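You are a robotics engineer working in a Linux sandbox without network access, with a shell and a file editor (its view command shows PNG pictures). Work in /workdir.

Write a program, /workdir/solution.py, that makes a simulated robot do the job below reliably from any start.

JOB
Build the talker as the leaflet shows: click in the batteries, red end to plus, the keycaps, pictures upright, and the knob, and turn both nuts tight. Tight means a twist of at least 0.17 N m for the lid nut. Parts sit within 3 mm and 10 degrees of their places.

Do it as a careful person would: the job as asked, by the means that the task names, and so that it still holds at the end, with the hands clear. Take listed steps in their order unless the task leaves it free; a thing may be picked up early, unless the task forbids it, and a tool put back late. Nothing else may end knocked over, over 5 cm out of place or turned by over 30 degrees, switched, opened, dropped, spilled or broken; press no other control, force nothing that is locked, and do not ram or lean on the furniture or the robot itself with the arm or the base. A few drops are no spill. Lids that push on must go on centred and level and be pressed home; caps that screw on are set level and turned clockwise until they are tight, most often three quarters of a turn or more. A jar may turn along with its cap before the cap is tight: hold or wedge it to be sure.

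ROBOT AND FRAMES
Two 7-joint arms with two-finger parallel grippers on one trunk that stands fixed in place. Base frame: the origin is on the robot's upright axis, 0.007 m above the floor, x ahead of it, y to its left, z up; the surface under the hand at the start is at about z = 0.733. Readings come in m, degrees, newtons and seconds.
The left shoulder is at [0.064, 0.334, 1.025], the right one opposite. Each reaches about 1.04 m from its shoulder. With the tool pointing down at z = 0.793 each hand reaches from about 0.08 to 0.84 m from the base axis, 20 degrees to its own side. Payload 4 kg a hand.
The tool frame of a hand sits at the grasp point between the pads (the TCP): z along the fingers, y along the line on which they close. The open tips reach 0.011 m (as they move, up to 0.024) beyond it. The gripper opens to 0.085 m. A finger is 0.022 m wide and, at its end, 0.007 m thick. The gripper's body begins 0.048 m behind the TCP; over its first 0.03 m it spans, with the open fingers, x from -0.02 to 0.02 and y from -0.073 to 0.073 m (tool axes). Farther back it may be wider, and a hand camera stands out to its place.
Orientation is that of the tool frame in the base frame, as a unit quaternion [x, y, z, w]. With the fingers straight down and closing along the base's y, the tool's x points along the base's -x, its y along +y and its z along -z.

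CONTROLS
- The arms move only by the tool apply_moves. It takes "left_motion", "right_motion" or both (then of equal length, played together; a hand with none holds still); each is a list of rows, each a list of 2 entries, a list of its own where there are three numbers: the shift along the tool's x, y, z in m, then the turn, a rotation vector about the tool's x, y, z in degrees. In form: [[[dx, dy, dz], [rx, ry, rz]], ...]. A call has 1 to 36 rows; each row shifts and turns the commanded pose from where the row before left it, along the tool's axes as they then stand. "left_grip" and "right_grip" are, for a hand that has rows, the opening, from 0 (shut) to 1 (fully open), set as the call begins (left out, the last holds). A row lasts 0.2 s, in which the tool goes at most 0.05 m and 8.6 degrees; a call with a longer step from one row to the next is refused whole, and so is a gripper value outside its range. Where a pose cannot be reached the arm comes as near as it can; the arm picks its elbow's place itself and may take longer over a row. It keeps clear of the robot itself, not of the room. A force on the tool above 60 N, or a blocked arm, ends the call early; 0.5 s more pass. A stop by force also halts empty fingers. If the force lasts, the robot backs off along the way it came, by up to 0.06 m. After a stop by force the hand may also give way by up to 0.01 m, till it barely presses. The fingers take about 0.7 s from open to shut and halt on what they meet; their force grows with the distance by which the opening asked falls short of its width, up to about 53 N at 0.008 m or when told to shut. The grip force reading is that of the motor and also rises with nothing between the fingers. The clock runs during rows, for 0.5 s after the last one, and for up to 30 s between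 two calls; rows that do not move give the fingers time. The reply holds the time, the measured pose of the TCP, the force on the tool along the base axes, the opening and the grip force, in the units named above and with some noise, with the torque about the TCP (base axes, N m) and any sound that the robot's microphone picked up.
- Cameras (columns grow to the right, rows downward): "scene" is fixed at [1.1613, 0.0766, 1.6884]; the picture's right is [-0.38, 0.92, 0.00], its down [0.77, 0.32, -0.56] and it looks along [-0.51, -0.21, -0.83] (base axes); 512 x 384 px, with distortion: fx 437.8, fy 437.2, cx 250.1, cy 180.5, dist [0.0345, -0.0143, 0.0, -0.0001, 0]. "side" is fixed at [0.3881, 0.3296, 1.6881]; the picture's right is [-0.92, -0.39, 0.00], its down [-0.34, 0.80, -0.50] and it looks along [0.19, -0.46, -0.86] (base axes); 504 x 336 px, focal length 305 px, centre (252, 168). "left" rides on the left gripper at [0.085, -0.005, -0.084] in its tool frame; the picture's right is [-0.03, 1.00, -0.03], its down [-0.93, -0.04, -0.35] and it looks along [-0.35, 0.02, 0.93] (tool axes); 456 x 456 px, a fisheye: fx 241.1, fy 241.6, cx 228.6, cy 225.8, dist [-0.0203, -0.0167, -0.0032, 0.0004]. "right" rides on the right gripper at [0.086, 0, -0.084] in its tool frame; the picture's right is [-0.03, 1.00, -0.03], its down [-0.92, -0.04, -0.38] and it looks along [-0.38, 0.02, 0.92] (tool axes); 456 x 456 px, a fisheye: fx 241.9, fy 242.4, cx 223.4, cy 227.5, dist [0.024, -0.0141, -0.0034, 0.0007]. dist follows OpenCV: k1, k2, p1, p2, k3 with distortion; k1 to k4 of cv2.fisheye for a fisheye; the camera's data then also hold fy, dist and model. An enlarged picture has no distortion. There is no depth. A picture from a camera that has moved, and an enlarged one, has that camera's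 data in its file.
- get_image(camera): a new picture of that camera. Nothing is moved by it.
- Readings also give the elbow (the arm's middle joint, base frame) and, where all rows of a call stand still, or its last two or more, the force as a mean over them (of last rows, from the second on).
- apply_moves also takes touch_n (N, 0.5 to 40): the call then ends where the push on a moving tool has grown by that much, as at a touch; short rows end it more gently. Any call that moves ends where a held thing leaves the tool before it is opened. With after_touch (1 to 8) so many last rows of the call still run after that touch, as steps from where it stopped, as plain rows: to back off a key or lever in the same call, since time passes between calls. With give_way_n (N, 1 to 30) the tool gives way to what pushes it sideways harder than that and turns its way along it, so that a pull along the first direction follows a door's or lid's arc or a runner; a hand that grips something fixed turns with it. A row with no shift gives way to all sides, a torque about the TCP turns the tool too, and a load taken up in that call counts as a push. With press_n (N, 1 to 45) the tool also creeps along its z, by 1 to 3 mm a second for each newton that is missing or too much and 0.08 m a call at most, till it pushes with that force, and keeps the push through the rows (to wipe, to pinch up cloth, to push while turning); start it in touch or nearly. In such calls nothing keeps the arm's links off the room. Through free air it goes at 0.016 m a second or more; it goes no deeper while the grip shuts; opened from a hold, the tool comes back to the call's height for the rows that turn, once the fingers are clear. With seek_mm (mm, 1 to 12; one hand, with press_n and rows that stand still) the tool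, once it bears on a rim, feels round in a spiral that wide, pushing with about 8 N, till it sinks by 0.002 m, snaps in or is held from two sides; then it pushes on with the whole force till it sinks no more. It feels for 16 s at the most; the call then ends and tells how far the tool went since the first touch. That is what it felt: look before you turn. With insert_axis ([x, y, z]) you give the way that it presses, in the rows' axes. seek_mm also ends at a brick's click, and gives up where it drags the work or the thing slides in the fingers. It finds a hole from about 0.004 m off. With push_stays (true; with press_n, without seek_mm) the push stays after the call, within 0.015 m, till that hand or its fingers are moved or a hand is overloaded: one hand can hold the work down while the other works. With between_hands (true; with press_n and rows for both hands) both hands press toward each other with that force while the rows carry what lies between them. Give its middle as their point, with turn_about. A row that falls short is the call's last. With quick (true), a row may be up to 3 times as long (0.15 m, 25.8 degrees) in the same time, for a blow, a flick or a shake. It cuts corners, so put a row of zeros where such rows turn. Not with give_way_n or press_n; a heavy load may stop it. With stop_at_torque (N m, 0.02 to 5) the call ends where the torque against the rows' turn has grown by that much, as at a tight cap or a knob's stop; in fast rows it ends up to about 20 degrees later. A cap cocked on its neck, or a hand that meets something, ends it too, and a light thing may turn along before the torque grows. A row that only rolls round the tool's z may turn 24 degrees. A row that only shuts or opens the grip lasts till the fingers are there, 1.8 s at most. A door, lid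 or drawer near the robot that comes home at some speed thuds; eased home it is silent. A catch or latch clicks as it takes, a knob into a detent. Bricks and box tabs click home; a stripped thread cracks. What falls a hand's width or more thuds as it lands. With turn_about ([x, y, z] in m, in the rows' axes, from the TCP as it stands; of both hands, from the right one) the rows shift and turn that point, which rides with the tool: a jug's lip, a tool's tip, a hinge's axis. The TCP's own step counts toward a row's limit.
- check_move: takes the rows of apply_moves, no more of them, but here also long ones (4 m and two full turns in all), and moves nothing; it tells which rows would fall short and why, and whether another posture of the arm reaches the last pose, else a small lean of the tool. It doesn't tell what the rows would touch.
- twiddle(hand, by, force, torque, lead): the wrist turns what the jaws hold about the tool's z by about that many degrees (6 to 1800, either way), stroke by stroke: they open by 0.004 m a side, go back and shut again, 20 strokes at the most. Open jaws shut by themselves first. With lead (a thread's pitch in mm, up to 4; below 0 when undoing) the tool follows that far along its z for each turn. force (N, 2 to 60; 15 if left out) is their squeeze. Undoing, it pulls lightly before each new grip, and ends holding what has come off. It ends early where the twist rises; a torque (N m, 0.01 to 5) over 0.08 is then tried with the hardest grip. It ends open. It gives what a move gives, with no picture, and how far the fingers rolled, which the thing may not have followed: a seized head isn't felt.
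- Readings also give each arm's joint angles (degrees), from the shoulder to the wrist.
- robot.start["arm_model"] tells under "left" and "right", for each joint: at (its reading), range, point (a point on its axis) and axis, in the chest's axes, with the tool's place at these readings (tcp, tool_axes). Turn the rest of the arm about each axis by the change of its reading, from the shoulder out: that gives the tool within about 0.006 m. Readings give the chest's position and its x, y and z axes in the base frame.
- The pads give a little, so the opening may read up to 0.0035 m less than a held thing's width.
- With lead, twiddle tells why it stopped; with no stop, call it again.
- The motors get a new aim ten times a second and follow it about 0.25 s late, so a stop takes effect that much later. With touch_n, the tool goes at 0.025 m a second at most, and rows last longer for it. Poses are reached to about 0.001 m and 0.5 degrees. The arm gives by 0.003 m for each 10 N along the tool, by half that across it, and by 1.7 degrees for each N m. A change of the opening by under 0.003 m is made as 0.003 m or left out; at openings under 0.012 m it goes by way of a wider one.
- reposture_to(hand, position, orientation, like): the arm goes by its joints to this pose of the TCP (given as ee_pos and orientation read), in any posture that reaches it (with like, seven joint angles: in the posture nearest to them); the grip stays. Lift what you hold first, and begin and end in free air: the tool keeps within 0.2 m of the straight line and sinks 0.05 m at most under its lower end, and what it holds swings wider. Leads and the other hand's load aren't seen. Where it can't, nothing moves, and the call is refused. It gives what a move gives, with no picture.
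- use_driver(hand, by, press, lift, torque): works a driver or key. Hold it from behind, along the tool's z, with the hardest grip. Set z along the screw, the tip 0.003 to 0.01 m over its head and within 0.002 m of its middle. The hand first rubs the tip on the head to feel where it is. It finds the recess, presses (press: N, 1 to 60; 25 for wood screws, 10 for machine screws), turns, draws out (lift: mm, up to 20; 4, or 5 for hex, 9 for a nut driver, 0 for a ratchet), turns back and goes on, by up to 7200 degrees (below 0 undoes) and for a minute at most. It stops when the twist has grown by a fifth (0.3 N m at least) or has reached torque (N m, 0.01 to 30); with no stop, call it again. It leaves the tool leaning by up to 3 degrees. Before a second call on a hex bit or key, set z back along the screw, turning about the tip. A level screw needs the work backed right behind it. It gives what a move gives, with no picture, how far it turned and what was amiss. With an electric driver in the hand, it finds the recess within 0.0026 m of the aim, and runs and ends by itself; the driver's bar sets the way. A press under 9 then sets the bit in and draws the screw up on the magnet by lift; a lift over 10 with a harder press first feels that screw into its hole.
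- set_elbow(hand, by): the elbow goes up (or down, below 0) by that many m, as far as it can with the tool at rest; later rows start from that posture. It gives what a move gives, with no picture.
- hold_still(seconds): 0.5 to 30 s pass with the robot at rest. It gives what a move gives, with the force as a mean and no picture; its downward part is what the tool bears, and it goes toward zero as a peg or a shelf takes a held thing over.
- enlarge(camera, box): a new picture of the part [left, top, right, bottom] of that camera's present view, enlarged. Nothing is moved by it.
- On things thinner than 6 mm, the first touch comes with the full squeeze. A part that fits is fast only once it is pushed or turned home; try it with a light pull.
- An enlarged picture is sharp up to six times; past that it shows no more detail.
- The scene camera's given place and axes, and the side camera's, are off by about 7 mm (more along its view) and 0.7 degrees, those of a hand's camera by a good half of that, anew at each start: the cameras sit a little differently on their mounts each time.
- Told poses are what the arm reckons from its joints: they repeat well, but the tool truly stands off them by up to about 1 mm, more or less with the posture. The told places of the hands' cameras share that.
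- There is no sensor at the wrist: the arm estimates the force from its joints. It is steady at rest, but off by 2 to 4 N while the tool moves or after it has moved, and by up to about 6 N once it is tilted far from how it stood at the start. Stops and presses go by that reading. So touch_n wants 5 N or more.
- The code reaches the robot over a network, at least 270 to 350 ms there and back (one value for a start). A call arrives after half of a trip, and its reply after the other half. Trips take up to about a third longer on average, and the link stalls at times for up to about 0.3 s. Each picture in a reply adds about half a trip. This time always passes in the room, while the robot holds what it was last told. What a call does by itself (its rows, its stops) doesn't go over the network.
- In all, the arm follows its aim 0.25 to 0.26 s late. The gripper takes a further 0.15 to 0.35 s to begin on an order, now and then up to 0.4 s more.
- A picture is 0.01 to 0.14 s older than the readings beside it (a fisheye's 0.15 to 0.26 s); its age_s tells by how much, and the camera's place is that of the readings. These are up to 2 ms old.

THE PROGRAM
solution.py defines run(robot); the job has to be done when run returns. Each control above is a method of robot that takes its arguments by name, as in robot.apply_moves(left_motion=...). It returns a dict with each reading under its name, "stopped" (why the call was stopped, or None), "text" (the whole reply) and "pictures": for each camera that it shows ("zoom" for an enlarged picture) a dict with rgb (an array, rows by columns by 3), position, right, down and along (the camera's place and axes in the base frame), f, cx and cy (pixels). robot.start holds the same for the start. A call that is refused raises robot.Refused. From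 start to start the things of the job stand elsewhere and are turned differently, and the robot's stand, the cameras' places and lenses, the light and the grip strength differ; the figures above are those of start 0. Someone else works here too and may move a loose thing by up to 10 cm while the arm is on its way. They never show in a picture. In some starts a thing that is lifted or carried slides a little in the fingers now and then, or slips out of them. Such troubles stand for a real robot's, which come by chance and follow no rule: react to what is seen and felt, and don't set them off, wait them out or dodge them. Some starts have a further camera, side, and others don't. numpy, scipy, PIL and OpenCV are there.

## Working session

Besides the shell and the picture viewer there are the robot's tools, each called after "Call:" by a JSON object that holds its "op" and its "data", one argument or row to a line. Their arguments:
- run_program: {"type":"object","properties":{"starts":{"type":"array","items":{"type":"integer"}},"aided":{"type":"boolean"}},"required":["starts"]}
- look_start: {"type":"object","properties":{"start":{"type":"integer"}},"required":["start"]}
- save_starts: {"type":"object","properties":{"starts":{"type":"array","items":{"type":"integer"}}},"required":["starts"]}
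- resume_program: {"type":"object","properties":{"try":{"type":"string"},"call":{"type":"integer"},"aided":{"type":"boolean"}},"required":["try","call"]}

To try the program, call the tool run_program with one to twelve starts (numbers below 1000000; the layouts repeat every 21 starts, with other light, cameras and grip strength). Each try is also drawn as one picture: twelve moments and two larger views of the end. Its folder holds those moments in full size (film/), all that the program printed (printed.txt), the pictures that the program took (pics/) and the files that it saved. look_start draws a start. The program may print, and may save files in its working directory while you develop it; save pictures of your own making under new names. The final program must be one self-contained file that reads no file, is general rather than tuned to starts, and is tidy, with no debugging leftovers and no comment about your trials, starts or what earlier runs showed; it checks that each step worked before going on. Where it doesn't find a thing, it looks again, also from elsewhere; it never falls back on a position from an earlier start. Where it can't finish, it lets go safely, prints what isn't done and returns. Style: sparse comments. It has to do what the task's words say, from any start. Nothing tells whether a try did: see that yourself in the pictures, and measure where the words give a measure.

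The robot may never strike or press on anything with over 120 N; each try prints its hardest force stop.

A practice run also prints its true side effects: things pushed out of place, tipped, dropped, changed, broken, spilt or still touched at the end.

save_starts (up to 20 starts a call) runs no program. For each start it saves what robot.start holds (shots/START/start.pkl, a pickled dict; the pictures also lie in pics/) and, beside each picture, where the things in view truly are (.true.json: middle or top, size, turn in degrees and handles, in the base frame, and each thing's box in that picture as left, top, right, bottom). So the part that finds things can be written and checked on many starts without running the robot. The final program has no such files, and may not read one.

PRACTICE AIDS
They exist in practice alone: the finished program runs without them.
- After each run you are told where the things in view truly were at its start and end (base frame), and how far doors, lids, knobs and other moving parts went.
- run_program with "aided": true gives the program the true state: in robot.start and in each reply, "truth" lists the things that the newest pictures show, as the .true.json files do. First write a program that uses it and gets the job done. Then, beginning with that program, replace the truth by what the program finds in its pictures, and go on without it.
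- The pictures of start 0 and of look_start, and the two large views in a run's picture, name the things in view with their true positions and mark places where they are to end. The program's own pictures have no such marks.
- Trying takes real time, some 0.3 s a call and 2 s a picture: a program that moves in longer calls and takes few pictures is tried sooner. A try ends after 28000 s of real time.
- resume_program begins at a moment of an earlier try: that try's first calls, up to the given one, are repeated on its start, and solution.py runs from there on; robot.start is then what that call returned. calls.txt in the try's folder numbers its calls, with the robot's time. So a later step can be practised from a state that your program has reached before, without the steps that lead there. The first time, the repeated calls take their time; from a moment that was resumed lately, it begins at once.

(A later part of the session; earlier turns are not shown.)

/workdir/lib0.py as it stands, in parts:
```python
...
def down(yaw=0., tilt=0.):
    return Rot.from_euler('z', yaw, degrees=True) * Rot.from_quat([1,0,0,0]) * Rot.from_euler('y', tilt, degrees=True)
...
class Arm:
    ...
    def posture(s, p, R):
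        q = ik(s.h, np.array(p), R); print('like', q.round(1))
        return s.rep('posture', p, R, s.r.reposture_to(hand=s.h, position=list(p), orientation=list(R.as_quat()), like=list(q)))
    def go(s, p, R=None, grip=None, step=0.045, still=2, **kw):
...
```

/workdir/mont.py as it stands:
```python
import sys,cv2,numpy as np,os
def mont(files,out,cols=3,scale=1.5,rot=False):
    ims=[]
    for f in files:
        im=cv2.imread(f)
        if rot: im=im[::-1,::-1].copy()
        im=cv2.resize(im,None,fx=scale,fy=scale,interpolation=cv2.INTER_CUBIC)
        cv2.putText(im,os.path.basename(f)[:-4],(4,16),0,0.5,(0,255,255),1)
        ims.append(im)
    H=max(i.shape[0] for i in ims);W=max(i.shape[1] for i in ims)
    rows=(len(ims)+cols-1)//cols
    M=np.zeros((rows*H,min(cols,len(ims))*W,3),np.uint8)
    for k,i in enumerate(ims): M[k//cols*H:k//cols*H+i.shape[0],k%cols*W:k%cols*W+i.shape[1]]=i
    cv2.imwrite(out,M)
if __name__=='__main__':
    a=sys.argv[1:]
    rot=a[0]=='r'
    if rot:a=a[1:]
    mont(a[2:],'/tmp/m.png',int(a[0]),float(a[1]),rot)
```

```bash
cd /workdir; grep -v "^  " runs/007_start0/printed.txt | head -34 | cut -c1-190; python3 mont.py r 4 1.1 $(ls runs/007_start0/pics/*zoom.png | head -12); cp /tmp/m.png /tmp/m1.png;  python3 mont.py r 5 0.88 $(ls runs/007_start0/pics/*zoom.png | tail -n +13)
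```

```text
like [  5.    5.2   0.  100.3   0.   74.5  -5. ]
posture left [0.4  0.3  1.05] err [-0.3  0.  -0.3] [-0.23 -0.11  0.11] [6.0, 5.2, 1.4, 100.4, -0.3, 74.5, -4.4] None [0.2, -0.4, 0.0] 0.0852 0.0 8.0 []
like [ 3.9 18.5  0.  83.3 -0.  78.2 -3.9]
posture right [ 0.5  -0.3   1.05] err [ 0.   0.  -0.4] [-0.23 -0.11  0.23] [5.3, 18.5, 2.1, 83.3, -0.5, 78.3, -3.4] None [-2.2, -0.6, -1.6] 0.0852 0.0 16.1 []
go right [ 0.6307 -0.2001  0.8948] err [-0.5  0.2  1.1] [ 0.42  0.07 -0.09] [10.3, 32.4, -3.4, 96.8, 3.3, 28.9, -2.9] None [-1.9, -0.7, -1.8] 0.0852 0.1 19.1 []
go right [ 0.6851 -0.1881  0.902 ] err [ 0.5  0.6 -0.7] [0.09 0.24 0.05] [11.7, 52.7, -2.7, 50.1, 2.1, 77.1, -1.5] None [-1.6, -0.3, -0.9] 0.0852 0.1 21.7 []
go right [ 0.5809 -0.2109  0.8656] err [-0.  -0.4  1.1] [-0.33 -0.21 -0.09] [17.4, 31.1, 5.4, 130.7, 3.2, -26.6, -5.0] None [-1.2, -1.0, -0.6] 0.0852 0.1 25.3 []
go right [ 0.6733 -0.185   0.902 ] err [-0.   0.4 -0.9] [-0.14  0.33 -0.12] [-1.7, 56.2, -40.4, 53.3, 33.1, 79.6, 52.3] None [-0.4, -0.8, -0.8] 0.0852 0.1 29.1 []
go right [ 0.6439 -0.1832  0.8981] err [0.2 0.3 1. ] [-0.01 -0.16  0.11] [-6.7, 52.2, -52.5, 72.7, 51.0, 71.2, 103.9] None [-0.9, -0.8, -1.4] 0.0852 0.1 32.6 []
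go right [ 0.6619 -0.2702  0.8808] err [ 0.1 -0.2  0.7] [ 0.23 -0.15  0.15] [-35.6, 62.7, -57.3, 69.7, 15.9, 60.7, 76.8] None [-2.4, -2.0, 0.1] 0.0852 0.1 36.5 []
go right [ 0.6862 -0.2003  0.902 ] err [-0.9  0.2 -0.6] [ 0.21  0.15 -0.02] [12.1, 52.0, 1.2, 51.4, -0.9, 76.4, -68.7] None [-0.5, -0.1, -0.7] 0.0852 0.0 41.9 []
go right [ 0.6597 -0.2256  0.8981] err [ 0.7 -0.4  1.2] [ 0.01  0.04 -0.22] [12.2, 42.7, 11.7, 72.3, -17.8, 60.1, -123.3] None [0.1, 0.3, -1.1] 0.0852 0.1 45.5 []
go right [ 0.6402 -0.1276  0.8808] err [-0.5  0.4 -0.4] [-0.36 -0.13  0.03] [44.7, 51.7, 18.3, 68.7, 23.0, 63.8, -101.5] None [-1.1, 1.8, -0.9] 0.0852 0.1 49.3 []
go right [ 0.6  -0.45  0.85] err [ 1.1 -0.5 -1. ] [-0.02 -0.11 -0.42] [-21.0, 45.0, -15.2, 78.7, 12.5, 58.1, -16.2] None [-0.9, 0.3, -2.2] 0.0852 0.0 52.7 []
go right [ 0.6  -0.45  0.85] err [0.2 0.2 0.3] [0.   0.   0.04] [-20.9, 44.7, -15.0, 79.0, 12.4, 58.0, -16.7] None [-1.2, 0.3, -2.2] 0.0852 0.1 55.1 []
go right [ 0.6  -0.45  0.85] err [0.2 0.2 0.2] [-0.02 -0.11  0.04] [-20.9, 44.7, -15.0, 79.0, 12.4, 58.0, -16.7] None [-1.1, 0.4, -2.2] 0.0852 0.1 56.6 []
go right [ 0.6  -0.45  0.85] err [ 0.3 -0.6 -1.1] [-0.02 -0.11  0.04] [-20.9, 44.8, -15.0, 78.9, 12.4, 58.0, -16.6] None [-1.2, 0.1, -2.3] 0.0852 0.0 58.1 []
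go right [ 0.4756 -0.1751  0.8288] err [-0.6  1.1  0.9] [ 0.12  0.15 -0.14] [18.0, 27.1, -3.4, 127.4, 27.9, 3.8, -28.1] None [-2.0, -1.2, -1.6] 0.0852 0.0 60.7 []
unreachable [ 0.42740013 -0.19252682  0.76432591] [ 22.23854434 102.94795077   0.         156.02575779 175.76831766 148.88938552 175.57950332]
go right [ 0.5328 -0.2545  0.781 ] err [-0.1 -1.  -0.5] [-0.35  0.01  0.26] [-52.9, 103.5, -91.5, 80.7, 44.7, 74.0, 81.3] None [-3.1, -2.2, 0.1] 0.0852 0.0 65.1 []
go right [ 0.4786 -0.0811  0.781 ] err [ 30.5 -99.3  -0.5] [ 78.91  -0.2  -45.68] [-30.3, 78.8, -43.1, 144.9, 9.8, -73.3, 58.9] None [-2.1, -2.9, 0.0] 0.0852 0.0 69.7 []
go right [ 0.5504 -0.4431  0.8308] err [-0.2 -0.2  0.3] [0.02 0.4  0.36] [-57.7, 64.4, -80.4, 115.3, -87.4, -63.4, 105.3] None [-1.2, 0.0, -0.8] 0.0852 0.1 73.8 []
unreachable [ 0.50058962 -0.43117747  0.76632591] [-11.99176438  86.42905486   0.         148.94923203 178.31366705 125.36056388 178.52327   ]
go right [ 0.5545 -0.5409  0.783 ] err [-2.3 50.5 25.5] [-27.81 -16.38  31.53] [-81.7, 94.8, -96.1, 110.3, -91.3, -56.7, 175.3] None [-1.4, -1.6, -0.2] 0.0852 0.0 76.8 []
go right [ 0.6047 -0.3662  0.783 ] err [0.3 0.1 0.3] [-0.12 -0.44 -0.26] [-0.9, 83.9, -57.6, 66.6, -83.9, -117.4, 27.8] None [-3.1, -0.3, -0.7] 0.0852 0.0 82.1 []
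go right [ 0.4348 -0.5653  0.8298] err [-0.8 -0.2  0.6] [-0.17  0.15  0.23] [-74.6, 45.5, -63.5, 126.4, -90.0, -41.1, 96.3] None [-1.2, 1.5, -1.4] 0.0852 0.1 86.0 []
unreachable [ 0.39165775 -0.53762721  0.76532591] [-30.30257943 103.2125116    0.         156.29777463 175.65931714 149.42278132 175.4575271 ]
go right [ 0.4065 -0.659   0.782 ] err [ 0.3  0.5 -0.6] [ 0.35 -0.11  0.04] [-85.8, 68.7, -24.2, 81.2, -30.3, 68.5, 138.0] None [-2.7, -2.1, -0.6] 0.0852 0.0 90.3 []
go right [ 0.5113 -0.5105  0.782 ] err [-58.3 -83.9  -0.5] [ 78.13   0.23 -44.68] [-99.4, 122.5, -84.8, 145.0, -13.6, -81.6, 122.9] None [-2.1, -0.8, -0.1] 0.0852 0.1 95.0 []
go right [ 0.3888 -0.5196  0.8318] err [ 64.2 -74.8 -50.2] [ 5.66 37.92 -5.93] [-99.2, 122.0, -85.3, 144.9, -14.6, -81.7, 122.5] None [-2.4, -0.9, 0.2] 0.0852 0.0 96.7 []
unreachable [ 0.34468722 -0.49354559  0.76732591] [-24.32091378 127.38415964   0.         161.94649499  97.51379512 174.05443435  95.40049535]
go right [ 0.3639 -0.6143  0.784 ] err [0.2 0.2 0.4] [-0.16 -0.17  0.2 ] [-90.4, 65.5, -25.0, 92.5, -28.6, 64.0, 143.0] None [-1.6, -3.1, -0.9] 0.0852 0.0 101.4 []
go right [ 0.4633 -0.4622  0.784 ] err [ -63.9 -100.6    0. ] [ 91.13  -0.24 -52.49] [-121.2, 119.6, -84.2, 144.8, -40.3, -56.7, 150.0] None [-3.7, -0.2, -1.7] 0.0852 0.1 105.4 []
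go right [ 0.7367 -0.5442  0.8395] err [-0.5 -1.  -1. ] [-0.03 -0.03  0.4 ] [-50.8, 91.9, -102.7, 86.0, -59.7, -80.7, 127.8] None [-1.8, -0.1, -2.0] 0.0852 0.0 108.8 []
```

View /tmp/m1.png

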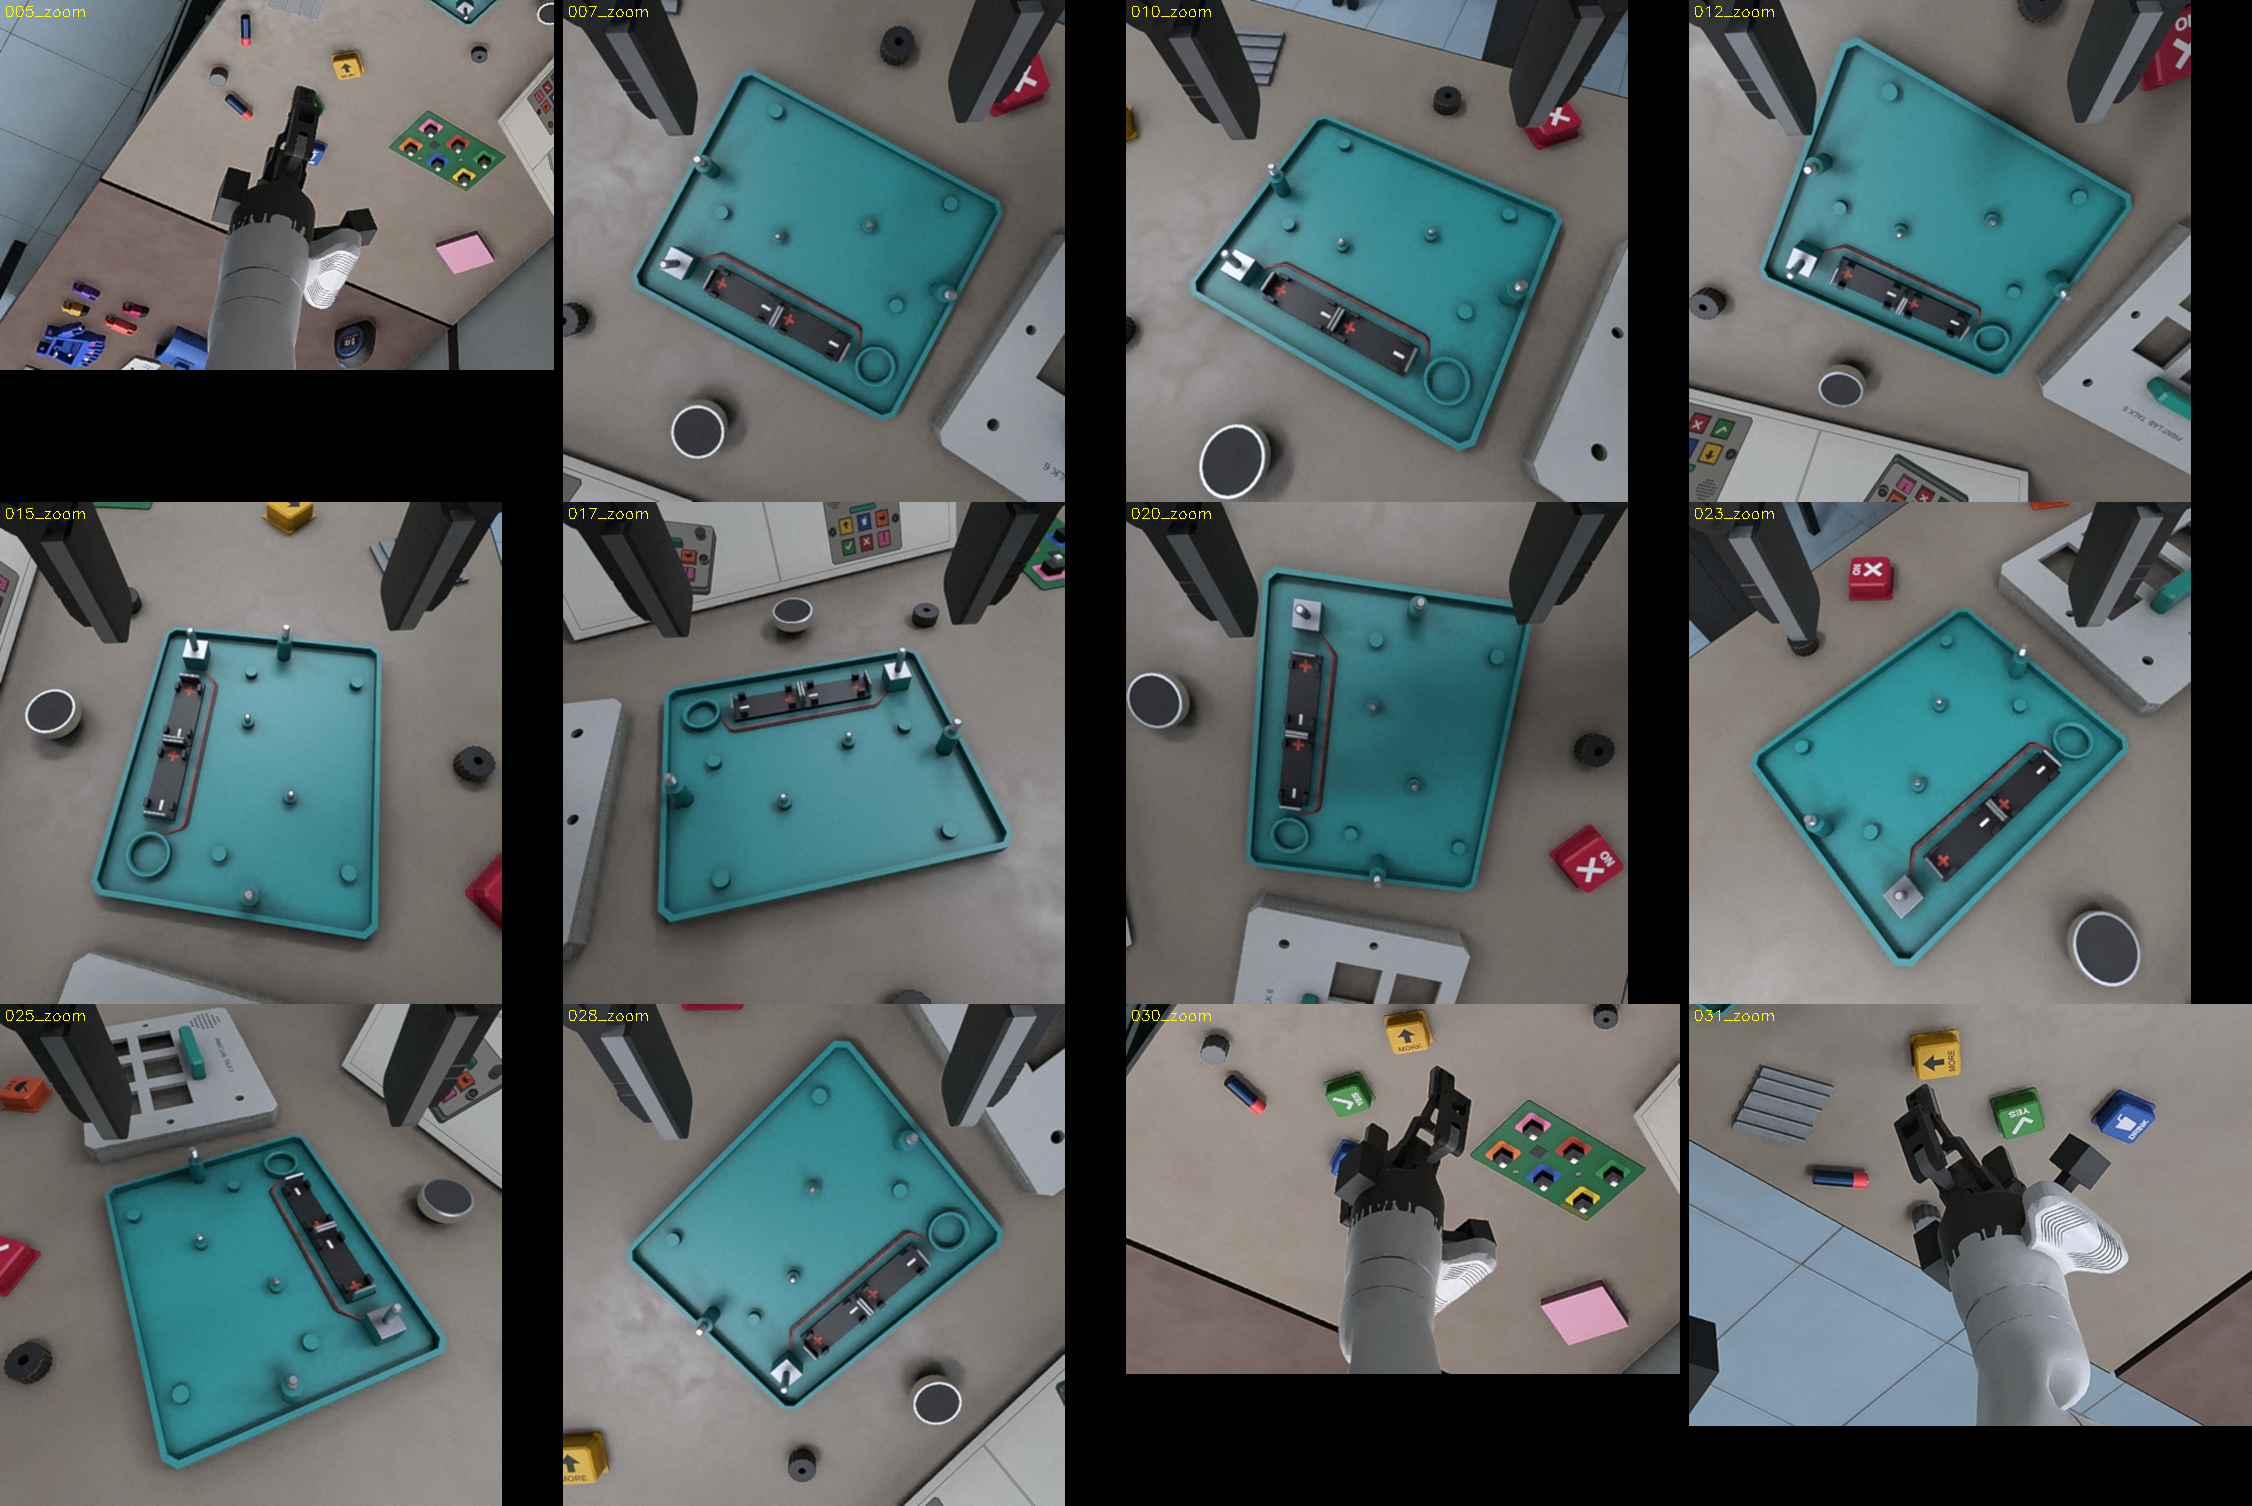

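View /tmp/m.png

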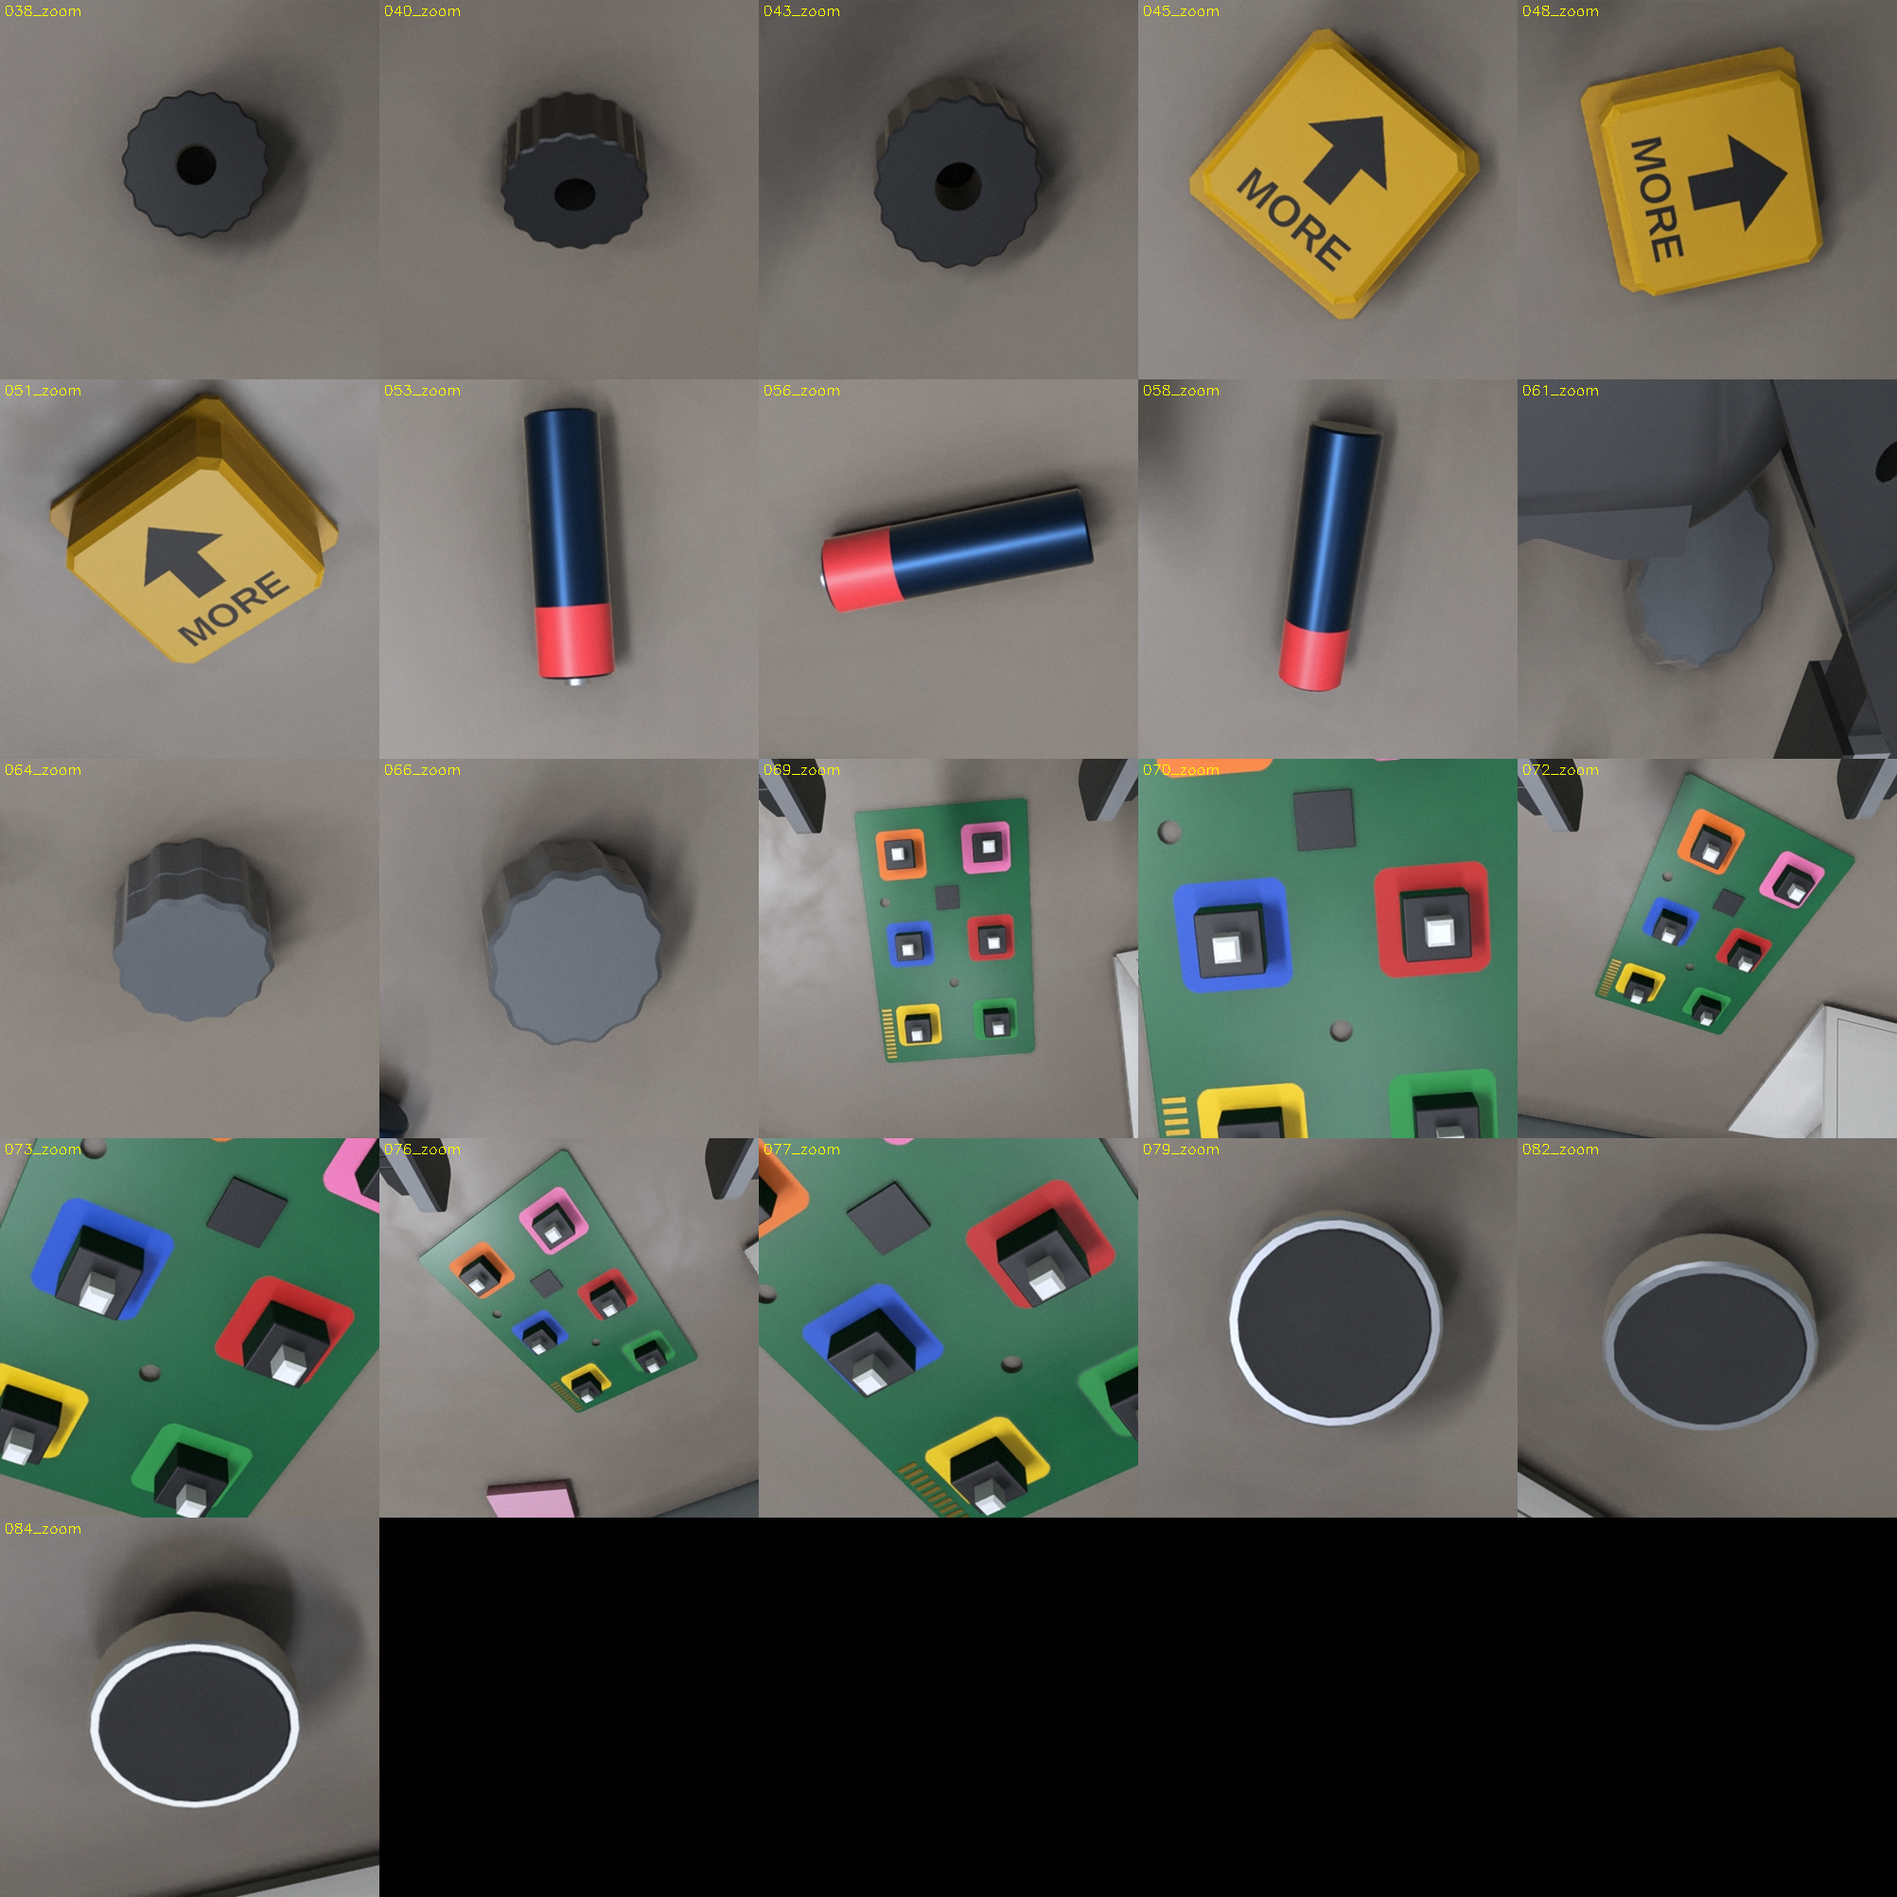

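```bash
cd /workdir && cp lib0.py solution.py; cat >> solution.py <<'E'
def run(robot):
    R = Arm(robot, 'right')
    R.posture([0.6, -0.2, 0.95], down(0))
    R.go([0.6,-0.2,0.85], down(0))
    cmd = np.array([0.6,-0.2,0.85])
    def mv(d, n=1, still=2, **kw):
        nonlocal cmd
        d = np.array(d)/1000.
        rows = [[list(down(0).inv().apply(d/n)), [0,0,0]]]*n + [[[0,0,0],[0,0,0]]]*still
        o = robot.apply_moves(right_motion=rows, **kw); cmd = cmd+d
        print(d*1000, n, still, kw, 'err', ((np.array(o['right_ee_pos'])-cmd)*1000).round(1), o['right_orientation'], o['right_ft_force'], o['time_s'])
    def hs(t):
        o = robot.hold_still(seconds=t)
        print('hold', t, ((np.array(o['right_ee_pos'])-cmd)*1000).round(1), o['right_ft_force'], o['time_s'])
    for i in range(3): hs(1)
    for i in range(3): mv([0,0,0])
    for i in range(8): mv([0,0,-.2])
    for i in range(8): mv([0,0,.2])
    for i in range(6): mv([0,.2,0])
    for i in range(6): mv([0,-.2,0])
    for i in range(4): mv([.5,0,0])
    for i in range(4): mv([-.5,0,0])
    for i in range(3): mv([0,0,-5])
    for i in range(3): mv([0,0,5])
    for i in range(3): mv([0,0,-5], 5)
    for i in range(3): mv([0,0,5], 5)
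    for i in range(3): mv([0,0,-5], 5, touch_n=8)
    for i in range(2):
        mv([0,0,40], 1, 0); hs(.5); hs(2)
        mv([0,0,-40], 1, 0); hs(.5); hs(2)
E
```

```text
(no output)
```

Call:
{"op": "run_program", "data": {
  "starts": [2],
  "aided": true
}}

```text
start 2: the program ran to its end; ended at 122 s after 71 calls; force stops 0; side effects: none; picture: runs/008_start2/film.png
truly, at the start (base frame, m): 
truly, at the end (base frame, m): 
  0. ] 1 2 {} err [ 0.1 -0.4  0.3] [1.0, -0.003, 0.004, 0.0] [0.4, -0.7, -0.2] 68.1
[-0.5  0.   0. ] 1 2 {} err [ 0.6 -0.4  0.3] [1.0, -0.003, 0.004, 0.0] [0.4, -0.8, -0.1] 69.6
[-0.5  0.   0. ] 1 2 {} err [ 0.2 -0.4  0.2] [1.0, -0.003, 0.004, 0.0] [2.0, -2.1, -0.6] 71.0
[-0.5  0.   0. ] 1 2 {} err [ 0.7 -0.4  0.1] [1.0, -0.003, 0.004, 0.0] [1.8, -2.0, -0.6] 72.5
[ 0.  0. -5.] 1 2 {} err [-0.1 -0.2 -0.2] [1.0, -0.003, 0.004, 0.0] [0.4, -0.4, -0.5] 73.9
[ 0.  0. -5.] 1 2 {} err [ 0.2 -0.3 -0.3] [1.0, -0.002, 0.003, 0.0] [0.4, -1.7, -0.2] 75.3
[ 0.  0. -5.] 1 2 {} err [ 0.2 -0.2 -0.6] [1.0, -0.002, 0.003, 0.0] [0.7, -1.7, 0.5] 76.7
[0. 0. 5.] 1 2 {} err [ 0.1 -0.3 -0.1] [1.0, -0.003, 0.003, 0.0] [1.5, -1.6, 0.2] 78.1
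[0. 0. 5.] 1 2 {} err [ 0.4 -0.3  0.2] [1.0, -0.003, 0.003, 0.0] [1.2, -1.7, -0.5] 79.6
[0. 0. 5.] 1 2 {} err [ 0.1 -0.3  0.1] [1.0, -0.003, 0.003, 0.0] [1.1, -1.8, 0.3] 81.0
[ 0.  0. -5.] 5 2 {} err [ 0.3 -0.2 -0.2] [1.0, -0.003, 0.003, 0.0] [0.1, -2.2, -0.2] 83.2
[ 0.  0. -5.] 5 2 {} err [ 0.5 -0.5 -0.4] [1.0, -0.003, 0.003, 0.0] [1.5, -1.7, 0.7] 85.4
[ 0.  0. -5.] 5 2 {} err [ 0.4 -0.4 -0.4] [1.0, -0.003, 0.003, 0.0] [2.2, -1.5, 0.2] 87.6
[0. 0. 5.] 5 2 {} err [ 0.6 -0.5 -0.2] [1.0, -0.003, 0.003, 0.0] [1.3, -2.1, -0.3] 89.9
[0. 0. 5.] 5 2 {} err [ 0.2 -0.4 -0.3] [1.0, -0.003, 0.003, 0.0] [1.4, -0.7, 0.1] 92.1
[0. 0. 5.] 5 2 {} err [ 0.3 -0.4 -0.2] [1.0, -0.003, 0.003, 0.0] [1.0, -0.9, 0.2] 94.3
[ 0.  0. -5.] 5 2 {'touch_n': 8} err [ 0.4 -0.3  0.2] [1.0, -0.003, 0.003, 0.0] [1.9, -1.3, 0.3] 96.5
[ 0.  0. -5.] 5 2 {'touch_n': 8} err [ 0.3 -0.3 -0.1] [1.0, -0.003, 0.003, 0.0] [1.3, -2.2, 0.1] 98.8
[ 0.  0. -5.] 5 2 {'touch_n': 8} err [ 0.4 -0.3 -0.5] [1.0, -0.003, 0.003, 0.0] [1.3, -1.7, 0.2] 101.0
[ 0.  0. 40.] 1 0 {} err [-0.4 -0.8 -0.7] [1.0, -0.003, 0.004, 0.0] [0.8, -1.7, -1.3] 102.1
hold 0.5 [ 0.  -1.  -0.5] [1.4, -1.4, 0.3] 103.4
hold 2 [ 0.  -1.  -0.4] [1.4, -1.5, 0.2] 106.2
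[  0.   0. -40.] 1 0 {} err [ 0.5 -0.5 -0.8] [1.0, -0.003, 0.003, 0.001] [1.7, -1.9, 1.3] 107.4
hold 0.5 [ 0.5 -0.6 -0.5] [1.8, -1.8, 1.4] 108.8
hold 2 [ 0.5 -0.6 -0.6] [1.8, -1.9, 1.3] 111.7
[ 0.  0. 40.] 1 0 {} err [ 0.1 -0.8  0. ] [1.0, -0.003, 0.003, 0.0] [0.7, -0.7, -0.6] 112.8
hold 0.5 [ 0.2 -0.8 -0.5] [1.0, -1.1, -0.3] 114.1
hold 2 [ 0.2 -0.7 -0.4] [0.9, -1.1, -0.3] 116.9
[  0.   0. -40.] 1 0 {} err [0.1 0.3 0.4] [1.0, -0.003, 0.004, 0.0] [1.6, -1.5, -0.6] 118.1
hold 0.5 [-0.1 -0.1 -0.3] [1.7, -0.4, -0.4] 119.5
hold 2 [-0.1 -0.1 -0.4] [1.6, -0.3, -0.6] 122.3
```

```bash
cd /workdir; head -42 runs/008_start2/printed.txt | cut -c1-130
```

```text
like [ 13.5  37.6   0.   70.6  -0.   71.8 -13.5]
posture right [ 0.6  -0.2   0.95] err [0.2 0.3 0.3] [ 0.   -0.23 -0.23] [13.3, 37.8, -0.3, 70.3, 0.1, 72.1, -13.3] None [1.7, -0.6
go right [ 0.6  -0.2   0.85] err [-0.1 -0.1 -0.2] [-0.11  0.34  0.23] [13.4, 43.5, -0.1, 79.4, 0.2, 56.8, -13.9] None [1.1, -2.9, 
hold 1 [ 0.  -0.1  0.1] [0.9, -3.0, 0.5] 12.0
hold 1 [ 0.  -0.1  0.1] [1.0, -3.0, 0.4] 13.9
hold 1 [ 0.  -0.1  0.1] [1.0, -3.0, 0.5] 15.7
[0. 0. 0.] 1 2 {} err [ 0.  -0.1  0.1] [1.0, -0.003, 0.003, 0.0] [0.9, -3.0, 0.5] 17.2
[0. 0. 0.] 1 2 {} err [ 0.  -0.1  0.1] [1.0, -0.003, 0.003, 0.0] [1.0, -3.0, 0.4] 18.6
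[0. 0. 0.] 1 2 {} err [ 0.  -0.1  0.1] [1.0, -0.003, 0.003, 0.0] [0.9, -2.8, 0.4] 20.1
[ 0.   0.  -0.2] 1 2 {} err [ 0.  -0.1  0.3] [1.0, -0.003, 0.003, 0.0] [0.9, -3.0, 0.5] 21.6
[ 0.   0.  -0.2] 1 2 {} err [ 0.1 -0.2 -0.5] [1.0, -0.003, 0.003, 0.0] [0.3, -2.5, -0.5] 23.0
[ 0.   0.  -0.2] 1 2 {} err [ 0.1 -0.2 -0.2] [1.0, -0.003, 0.003, 0.0] [0.4, -2.5, -0.5] 24.4
[ 0.   0.  -0.2] 1 2 {} err [ 0.1 -0.2 -0. ] [1.0, -0.003, 0.003, 0.0] [0.3, -2.7, -0.6] 25.8
[ 0.   0.  -0.2] 1 2 {} err [ 0.1 -0.2  0.2] [1.0, -0.003, 0.003, 0.0] [0.3, -2.6, -0.6] 27.3
[ 0.   0.  -0.2] 1 2 {} err [ 0.1 -0.3  0.4] [1.0, -0.003, 0.003, 0.0] [0.4, -2.7, -0.6] 28.8
[ 0.   0.  -0.2] 1 2 {} err [ 0.  -0.3 -0.5] [1.0, -0.003, 0.003, 0.0] [0.4, -1.7, -0.1] 30.2
[ 0.   0.  -0.2] 1 2 {} err [ 0.  -0.3 -0.2] [1.0, -0.003, 0.004, 0.0] [0.4, -1.6, -0.1] 31.6
[0.  0.  0.2] 1 2 {} err [ 0.  -0.3 -0.4] [1.0, -0.003, 0.004, 0.0] [0.3, -1.7, -0.2] 33.1
[0.  0.  0.2] 1 2 {} err [ 0.  -0.2 -0.6] [1.0, -0.003, 0.004, 0.0] [0.3, -1.7, -0.1] 34.6
[0.  0.  0.2] 1 2 {} err [ 0.4 -0.2  0.4] [1.0, -0.003, 0.004, 0.0] [1.2, -2.4, 0.1] 36.0
[0.  0.  0.2] 1 2 {} err [ 0.3 -0.2  0.1] [1.0, -0.003, 0.004, 0.0] [1.1, -2.4, 0.0] 37.5
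[0.  0.  0.2] 1 2 {} err [ 0.3 -0.3 -0.1] [1.0, -0.003, 0.004, 0.0] [1.2, -2.3, 0.1] 38.9
[0.  0.  0.2] 1 2 {} err [ 0.3 -0.2 -0.3] [1.0, -0.003, 0.004, 0.0] [1.2, -2.2, 0.1] 40.3
[0.  0.  0.2] 1 2 {} err [ 0.3 -0.2 -0.5] [1.0, -0.003, 0.004, 0.0] [1.1, -2.2, 0.0] 41.8
[0.  0.  0.2] 1 2 {} err [ 0.1 -0.4  0.2] [1.0, -0.003, 0.004, 0.0] [1.6, -1.6, -1.0] 43.3
[0.  0.2 0. ] 1 2 {} err [ 0.  -0.6  0.1] [1.0, -0.003, 0.004, 0.0] [1.5, -1.7, -1.0] 44.7
[0.  0.2 0. ] 1 2 {} err [ 0.  -0.8  0.1] [1.0, -0.003, 0.004, 0.0] [1.5, -1.6, -1.1] 46.2
[0.  0.2 0. ] 1 2 {} err [ 0.  -1.1  0.1] [1.0, -0.003, 0.004, 0.0] [1.6, -1.7, -0.9] 47.6
[0.  0.2 0. ] 1 2 {} err [ 0.  -1.2  0.1] [1.0, -0.003, 0.004, 0.0] [1.4, -1.7, -1.1] 49.1
[0.  0.2 0. ] 1 2 {} err [0.3 0.2 0.1] [1.0, -0.003, 0.003, 0.0] [2.2, -1.7, 0.8] 50.5
[0.  0.2 0. ] 1 2 {} err [ 0.3 -0.   0.2] [1.0, -0.003, 0.003, 0.0] [2.2, -1.7, 0.7] 51.9
[ 0.  -0.2  0. ] 1 2 {} err [0.3 0.2 0.2] [1.0, -0.003, 0.003, 0.0] [2.1, -1.7, 0.7] 53.5
[ 0.  -0.2  0. ] 1 2 {} err [0.3 0.4 0.2] [1.0, -0.003, 0.003, 0.0] [2.2, -1.7, 0.7] 55.0
[ 0.  -0.2  0. ] 1 2 {} err [ 0.  -0.9  0. ] [1.0, -0.003, 0.003, 0.0] [1.2, -0.5, -0.2] 56.4
[ 0.  -0.2  0. ] 1 2 {} err [ 0.  -0.6 -0.1] [1.0, -0.003, 0.003, 0.0] [1.2, -0.6, -0.2] 57.9
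[ 0.  -0.2  0. ] 1 2 {} err [ 0.  -0.5  0. ] [1.0, -0.003, 0.003, 0.0] [1.2, -0.5, -0.2] 59.3
[ 0.  -0.2  0. ] 1 2 {} err [ 0.  -0.2  0. ] [1.0, -0.003, 0.003, 0.0] [1.3, -0.6, -0.1] 60.8
[0.5 0.  0. ] 1 2 {} err [-0.5 -0.3  0. ] [1.0, -0.003, 0.003, 0.0] [1.2, -0.5, -0.1] 62.3
[0.5 0.  0. ] 1 2 {} err [ 0.5 -0.4  0.2] [1.0, -0.003, 0.003, 0.0] [0.4, -0.7, -0.2] 63.7
[0.5 0.  0. ] 1 2 {} err [ 0.1 -0.4  0.3] [1.0, -0.003, 0.004, 0.0] [0.4, -0.6, -0.1] 65.1
[0.5 0.  0. ] 1 2 {} err [-0.4 -0.4  0.3] [1.0, -0.003, 0.004, 0.0] [0.3, -0.7, -0.1] 66.6
[-0.5  0.   0. ] 1 2 {} err [ 0.1 -0.4  0.3] [1.0, -0.003, 0.004, 0.0] [0.4, -0.7, -0.2] 68.1
```

```bash
mkdir -p /workdir/dev && cd /workdir && cat > dev/meas.py <<'E'
import numpy as np, cv2, pickle
from scipy.spatial.transform import Rotation as Rot
from scipy.optimize import least_squares
np.set_printoptions(suppress=True,precision=3,linewidth=200)
def frame(p=(0,0,0),R=np.eye(3)):
    T=np.eye(4);T[:3,:3]=R;T[:3,3]=p;return T
def flat(x,y,z,yaw): return frame((x,y,z),Rot.from_euler('z',yaw,degrees=True).as_matrix())
def small(v): return frame(v[:3],Rot.from_rotvec(v[3:],degrees=True).as_matrix())
def tr(T,P): return P@T[:3,:3].T+T[:3,3]
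class V:
    def __init__(s,pic,fix=np.eye(4)):
        R=Rot.from_matrix(np.array([pic['right'],pic['down'],pic['along']]).T).as_matrix()
        s.told=frame(np.array(pic['position'])*1000,R);s.fix=fix
        s.f=pic['f'];s.c=np.array([pic['cx'],pic['cy']])-.5;s.rgb=pic['rgb']
        s.img=cv2.GaussianBlur(np.sqrt(pic['rgb'].astype(np.float32)+10)*16,(0,0),.8)
    def proj(s,P,fix=None):
        X=tr(np.linalg.inv(s.told@(s.fix if fix is None else fix)),P)
        return X[...,:2]/X[...,2:]*s.f+s.c
    def rect(s,T,w,h,res):
        x,y=np.meshgrid(np.arange(-w/2,w/2+1e-6,res),-np.arange(-h/2,h/2+1e-6,res))
        u=s.proj(tr(T,np.dstack([x,y,0*x]))).astype(np.float32)
        return cv2.remap(s.rgb,u[...,0],u[...,1],cv2.INTER_CUBIC)
    def edges(s,P,Tn,r):
        u=s.proj(P);t=s.proj(P+Tn*.1)-u;t/=np.linalg.norm(t,axis=1)[:,None];n=np.stack([-t[:,1],t[:,0]],1)
        k=np.arange(-r-1,r+1.01,.5)
        pr=0
        for a in(-1,0,1):
            g=(u[:,None]+a*t[:,None]+k[None,:,None]*n[:,None]).astype(np.float32)
            pr=pr+cv2.remap(s.img,g[...,0],g[...,1],cv2.INTER_CUBIC,borderMode=cv2.BORDER_REPLICATE)/3
        G=np.linalg.norm(pr[:,2:]-pr[:,:-2],axis=2);kk=k[1:-1]
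        pk=(G[:,1:-1]>=G[:,2:])&(G[:,1:-1]>G[:,:-2])
        sc=np.where(pk,np.minimum(G[:,1:-1],15)*np.exp(-.5*(kk[1:-1]/(r*.6))**2),0)
        i=sc.argmax(1)+1;a=np.arange(len(P))
        l,m,h=G[a,i-1],G[a,i],G[a,i+1]
        d=kk[i]+.25*(l-h)/(l-2*m+h-1e-9)
        ok=(sc.max(1)>0)&(m>5)&(u>3).all(1)&(u<452).all(1)
        return u+n*d[:,None],n,ok
def poly(pts,z,step=2,closed=True):
    pts=np.array(pts,float);P=[];T=[]
    for a,b in list(zip(pts,np.roll(pts,-1,0)))[:None if closed else -1]:
        t=(b-a)/np.linalg.norm(b-a)
        for f in (np.arange(step)+.8)/(step+.6): P.append([*(a+(b-a)*f),z]);T.append([*t,0])
    return np.hstack([P,T])
def rect(x,y,w,h,z,c=0,n=6):
    w/=2;h/=2
    return np.vstack([poly(np.array(s)+[x,y],z,n,False) for s in([(-w+c,-h),(w-c,-h)],[(w,-h+c),(w,h-c)],[(w-c,h),(-w+c,h)],[(-w,h-c),(-w,-h+c)])])
def circ(x,y,d,z,n=16):
    a=np.arange(n)*2*np.pi/n
    return np.stack([x+d/2*np.cos(a),y+d/2*np.sin(a),z+0*a,-np.sin(a),np.cos(a),0*a],1)
def grid(im,w,h,res,step=10):
    im=im.copy()
    for x in np.arange(-(w//2//step)*step,w/2,step):
        for y in np.arange(-(h//2//step)*step,h/2,step):
            cv2.circle(im,(int(round((x+w/2)/res)),int(round((h/2-y)/res))),1,(255,255,0),-1)
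        cv2.putText(im,f'{x:.0f}',(int((x+w/2)/res)-10,12),0,.4,(255,255,0))
    for y in np.arange(-(h//2//step)*step,h/2,step): cv2.putText(im,f'{y:.0f}',(0,int((h/2-y)/res)+4),0,.4,(255,255,0))
    return im
def save(f,im): cv2.imwrite(f,im[...,::-1])
def fit(views,model,par,free,T0,fitcam=True,rs=(12,8,5,3,2,2),perview=0,dof=(0,1,2,5),quiet=False):
    par=dict(par);fix0=views[0].fix
    x=np.r_[np.zeros(12),[par[k] for k in free],np.zeros(6*len(views))];nf=len(free)
    def un(x):
        p=dict(par);p.update(zip(free,x[12:12+nf]))
        return fix0@small(x[:6]),T0@small(x[6:12]),p,x[12+nf:].reshape(-1,6)
    sig=np.r_[np.array([5,5,5,.5,.5,.5]) if fitcam else [1e-4]*6,[50 if i in dof else 1e-4 for i in range(6)],[20]*nf,np.tile(np.array([1,1,1,.1,.1,.1])*max(perview,1e-4),len(views))]
    x0=x.copy()
    for r in rs:
        fix,T,p,pv=un(x);M=model(p);obs=[]
        for v,e in zip(views,pv):
            v.fix=fix@small(e);obs.append(v.edges(tr(T,M[:,:3]),M[:,3:]@T[:3,:3].T,r))
        def res(x):
            fix,T,p,pv=un(x);P=tr(T,model(p)[:,:3])
            return np.concatenate([((v.proj(P,fix@small(e))-u)*n).sum(1)[ok] for v,(u,n,ok),e in zip(views,obs,pv)])
        for it in range(4):
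            e=res(x);J=np.stack([(res(x+d*1e-3)-e)/1e-3 if s>1e-3 else 0*e for d,s in zip(np.eye(len(x)),sig)],1)
            w=1/(1+(e/(r/5))**2)**2
            H=J.T@(J*w[:,None])+np.diag(1/sig**2)
            x=x-np.linalg.solve(H,J.T@(w*e)+(x-x0)/sig**2)
    fix,T,p,pv=un(x)
    for v,q in zip(views,pv): v.fix=fix@small(q)
    if not quiet:
        print('median px',np.median(abs(e)).round(3),len(e),'cam',x[:6],'pose',T[:3,3],Rot.from_matrix(T[:3,:3]).as_euler('ZYX',degrees=True))
        print({k:round(float(p[k]),2) for k in free})
        if perview: print(pv)
    return fix,T,p
def overlay(v,P,s=2):
    im=cv2.resize(v.rgb,None,fx=s,fy=s,interpolation=cv2.INTER_CUBIC)
    for u in (v.proj(P)+.5)*s-.5: cv2.circle(im,(int(u[0]*16),int(u[1]*16)),16,(255,0,255),-1,cv2.LINE_AA,4)
    return im
E
cat > dev/m1.py <<'E'
from meas import *
L=pickle.load(open('../runs/007_start0/log.pkl','rb'))
vs=[V(l['pic']) for l in L if l['tag']=='talker case']
def model(p): return np.vstack([rect(0,0,p['w'],p['h'],p['z'],8,30),rect(0,0,p['w']-2*p['t'],p['h']-2*p['t'],p['z'],8,30)])
par=dict(w=216,h=180,z=12,t=3.5)
fix,T,p=fit(vs,lambda p:rect(0,0,216,180,12,8,30),par,[],flat(677,-195,733,-108),rs=(14,14,10,8))
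fix,T,p=fit(vs,model,par,['t'],T,rs=(5,3,2,2))
fix,T,p=fit(vs,model,p,['t','w','h'],T,rs=(2,2),perview=.3)
print(fix)
pickle.dump((fix,T,[v.fix for v in vs]),open('case0.pkl','wb'))
save('/tmp/m.png',grid(vs[0].rect(T@frame((0,0,8)),240,200,.16),240,200,.16))
save('/tmp/m1.png',np.hstack([overlay(v,tr(T,model(p)[:,:3]),1.4) for v in vs[2:5]]))
E
cd dev && time python3 m1.py
```

```text
median px 0.723 1080 cam [-0.22  -9.338 -1.022 -1.607  0.045  0.383] pose [ 676.685 -194.932  730.163] [-108.499    0.       0.   ]
{}
median px 0.629 1972 cam [ 1.859  0.043 -0.817 -0.042 -0.328  0.277] pose [ 676.397 -194.671  730.878] [-108.729    0.       0.   ]
{'t': 3.69}
median px 0.48 1958 cam [ 0.068  0.829  0.207  0.133 -0.005  0.129] pose [ 676.428 -194.709  730.955] [-108.817    0.       0.   ]
{'t': 3.67, 'w': 215.88, 'h': 179.18}
[[ 0.208  0.041 -0.05  -0.002  0.009  0.002]
 [ 0.116  0.138  0.065 -0.006  0.006 -0.   ]
 [ 0.008 -0.053 -0.027  0.004  0.     0.002]
 [-0.01  -0.128  0.081  0.006 -0.002 -0.002]
 [ 0.085 -0.071 -0.204 -0.     0.005  0.001]
 [-0.01  -0.029 -0.161  0.002  0.     0.   ]
 [-0.088  0.168  0.102 -0.008 -0.003 -0.001]
 [-0.226 -0.091  0.114  0.005 -0.011  0.002]
 [-0.081  0.027  0.081 -0.001 -0.005 -0.004]]
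[[ 1.    -0.014 -0.005  1.695]
 [ 0.014  1.     0.026 -8.47 ]
 [ 0.005 -0.026  1.    -1.658]
 [ 0.     0.     0.     1.   ]]
real	0m1.499s
user	0m2.466s
sys	0m0.165s
```

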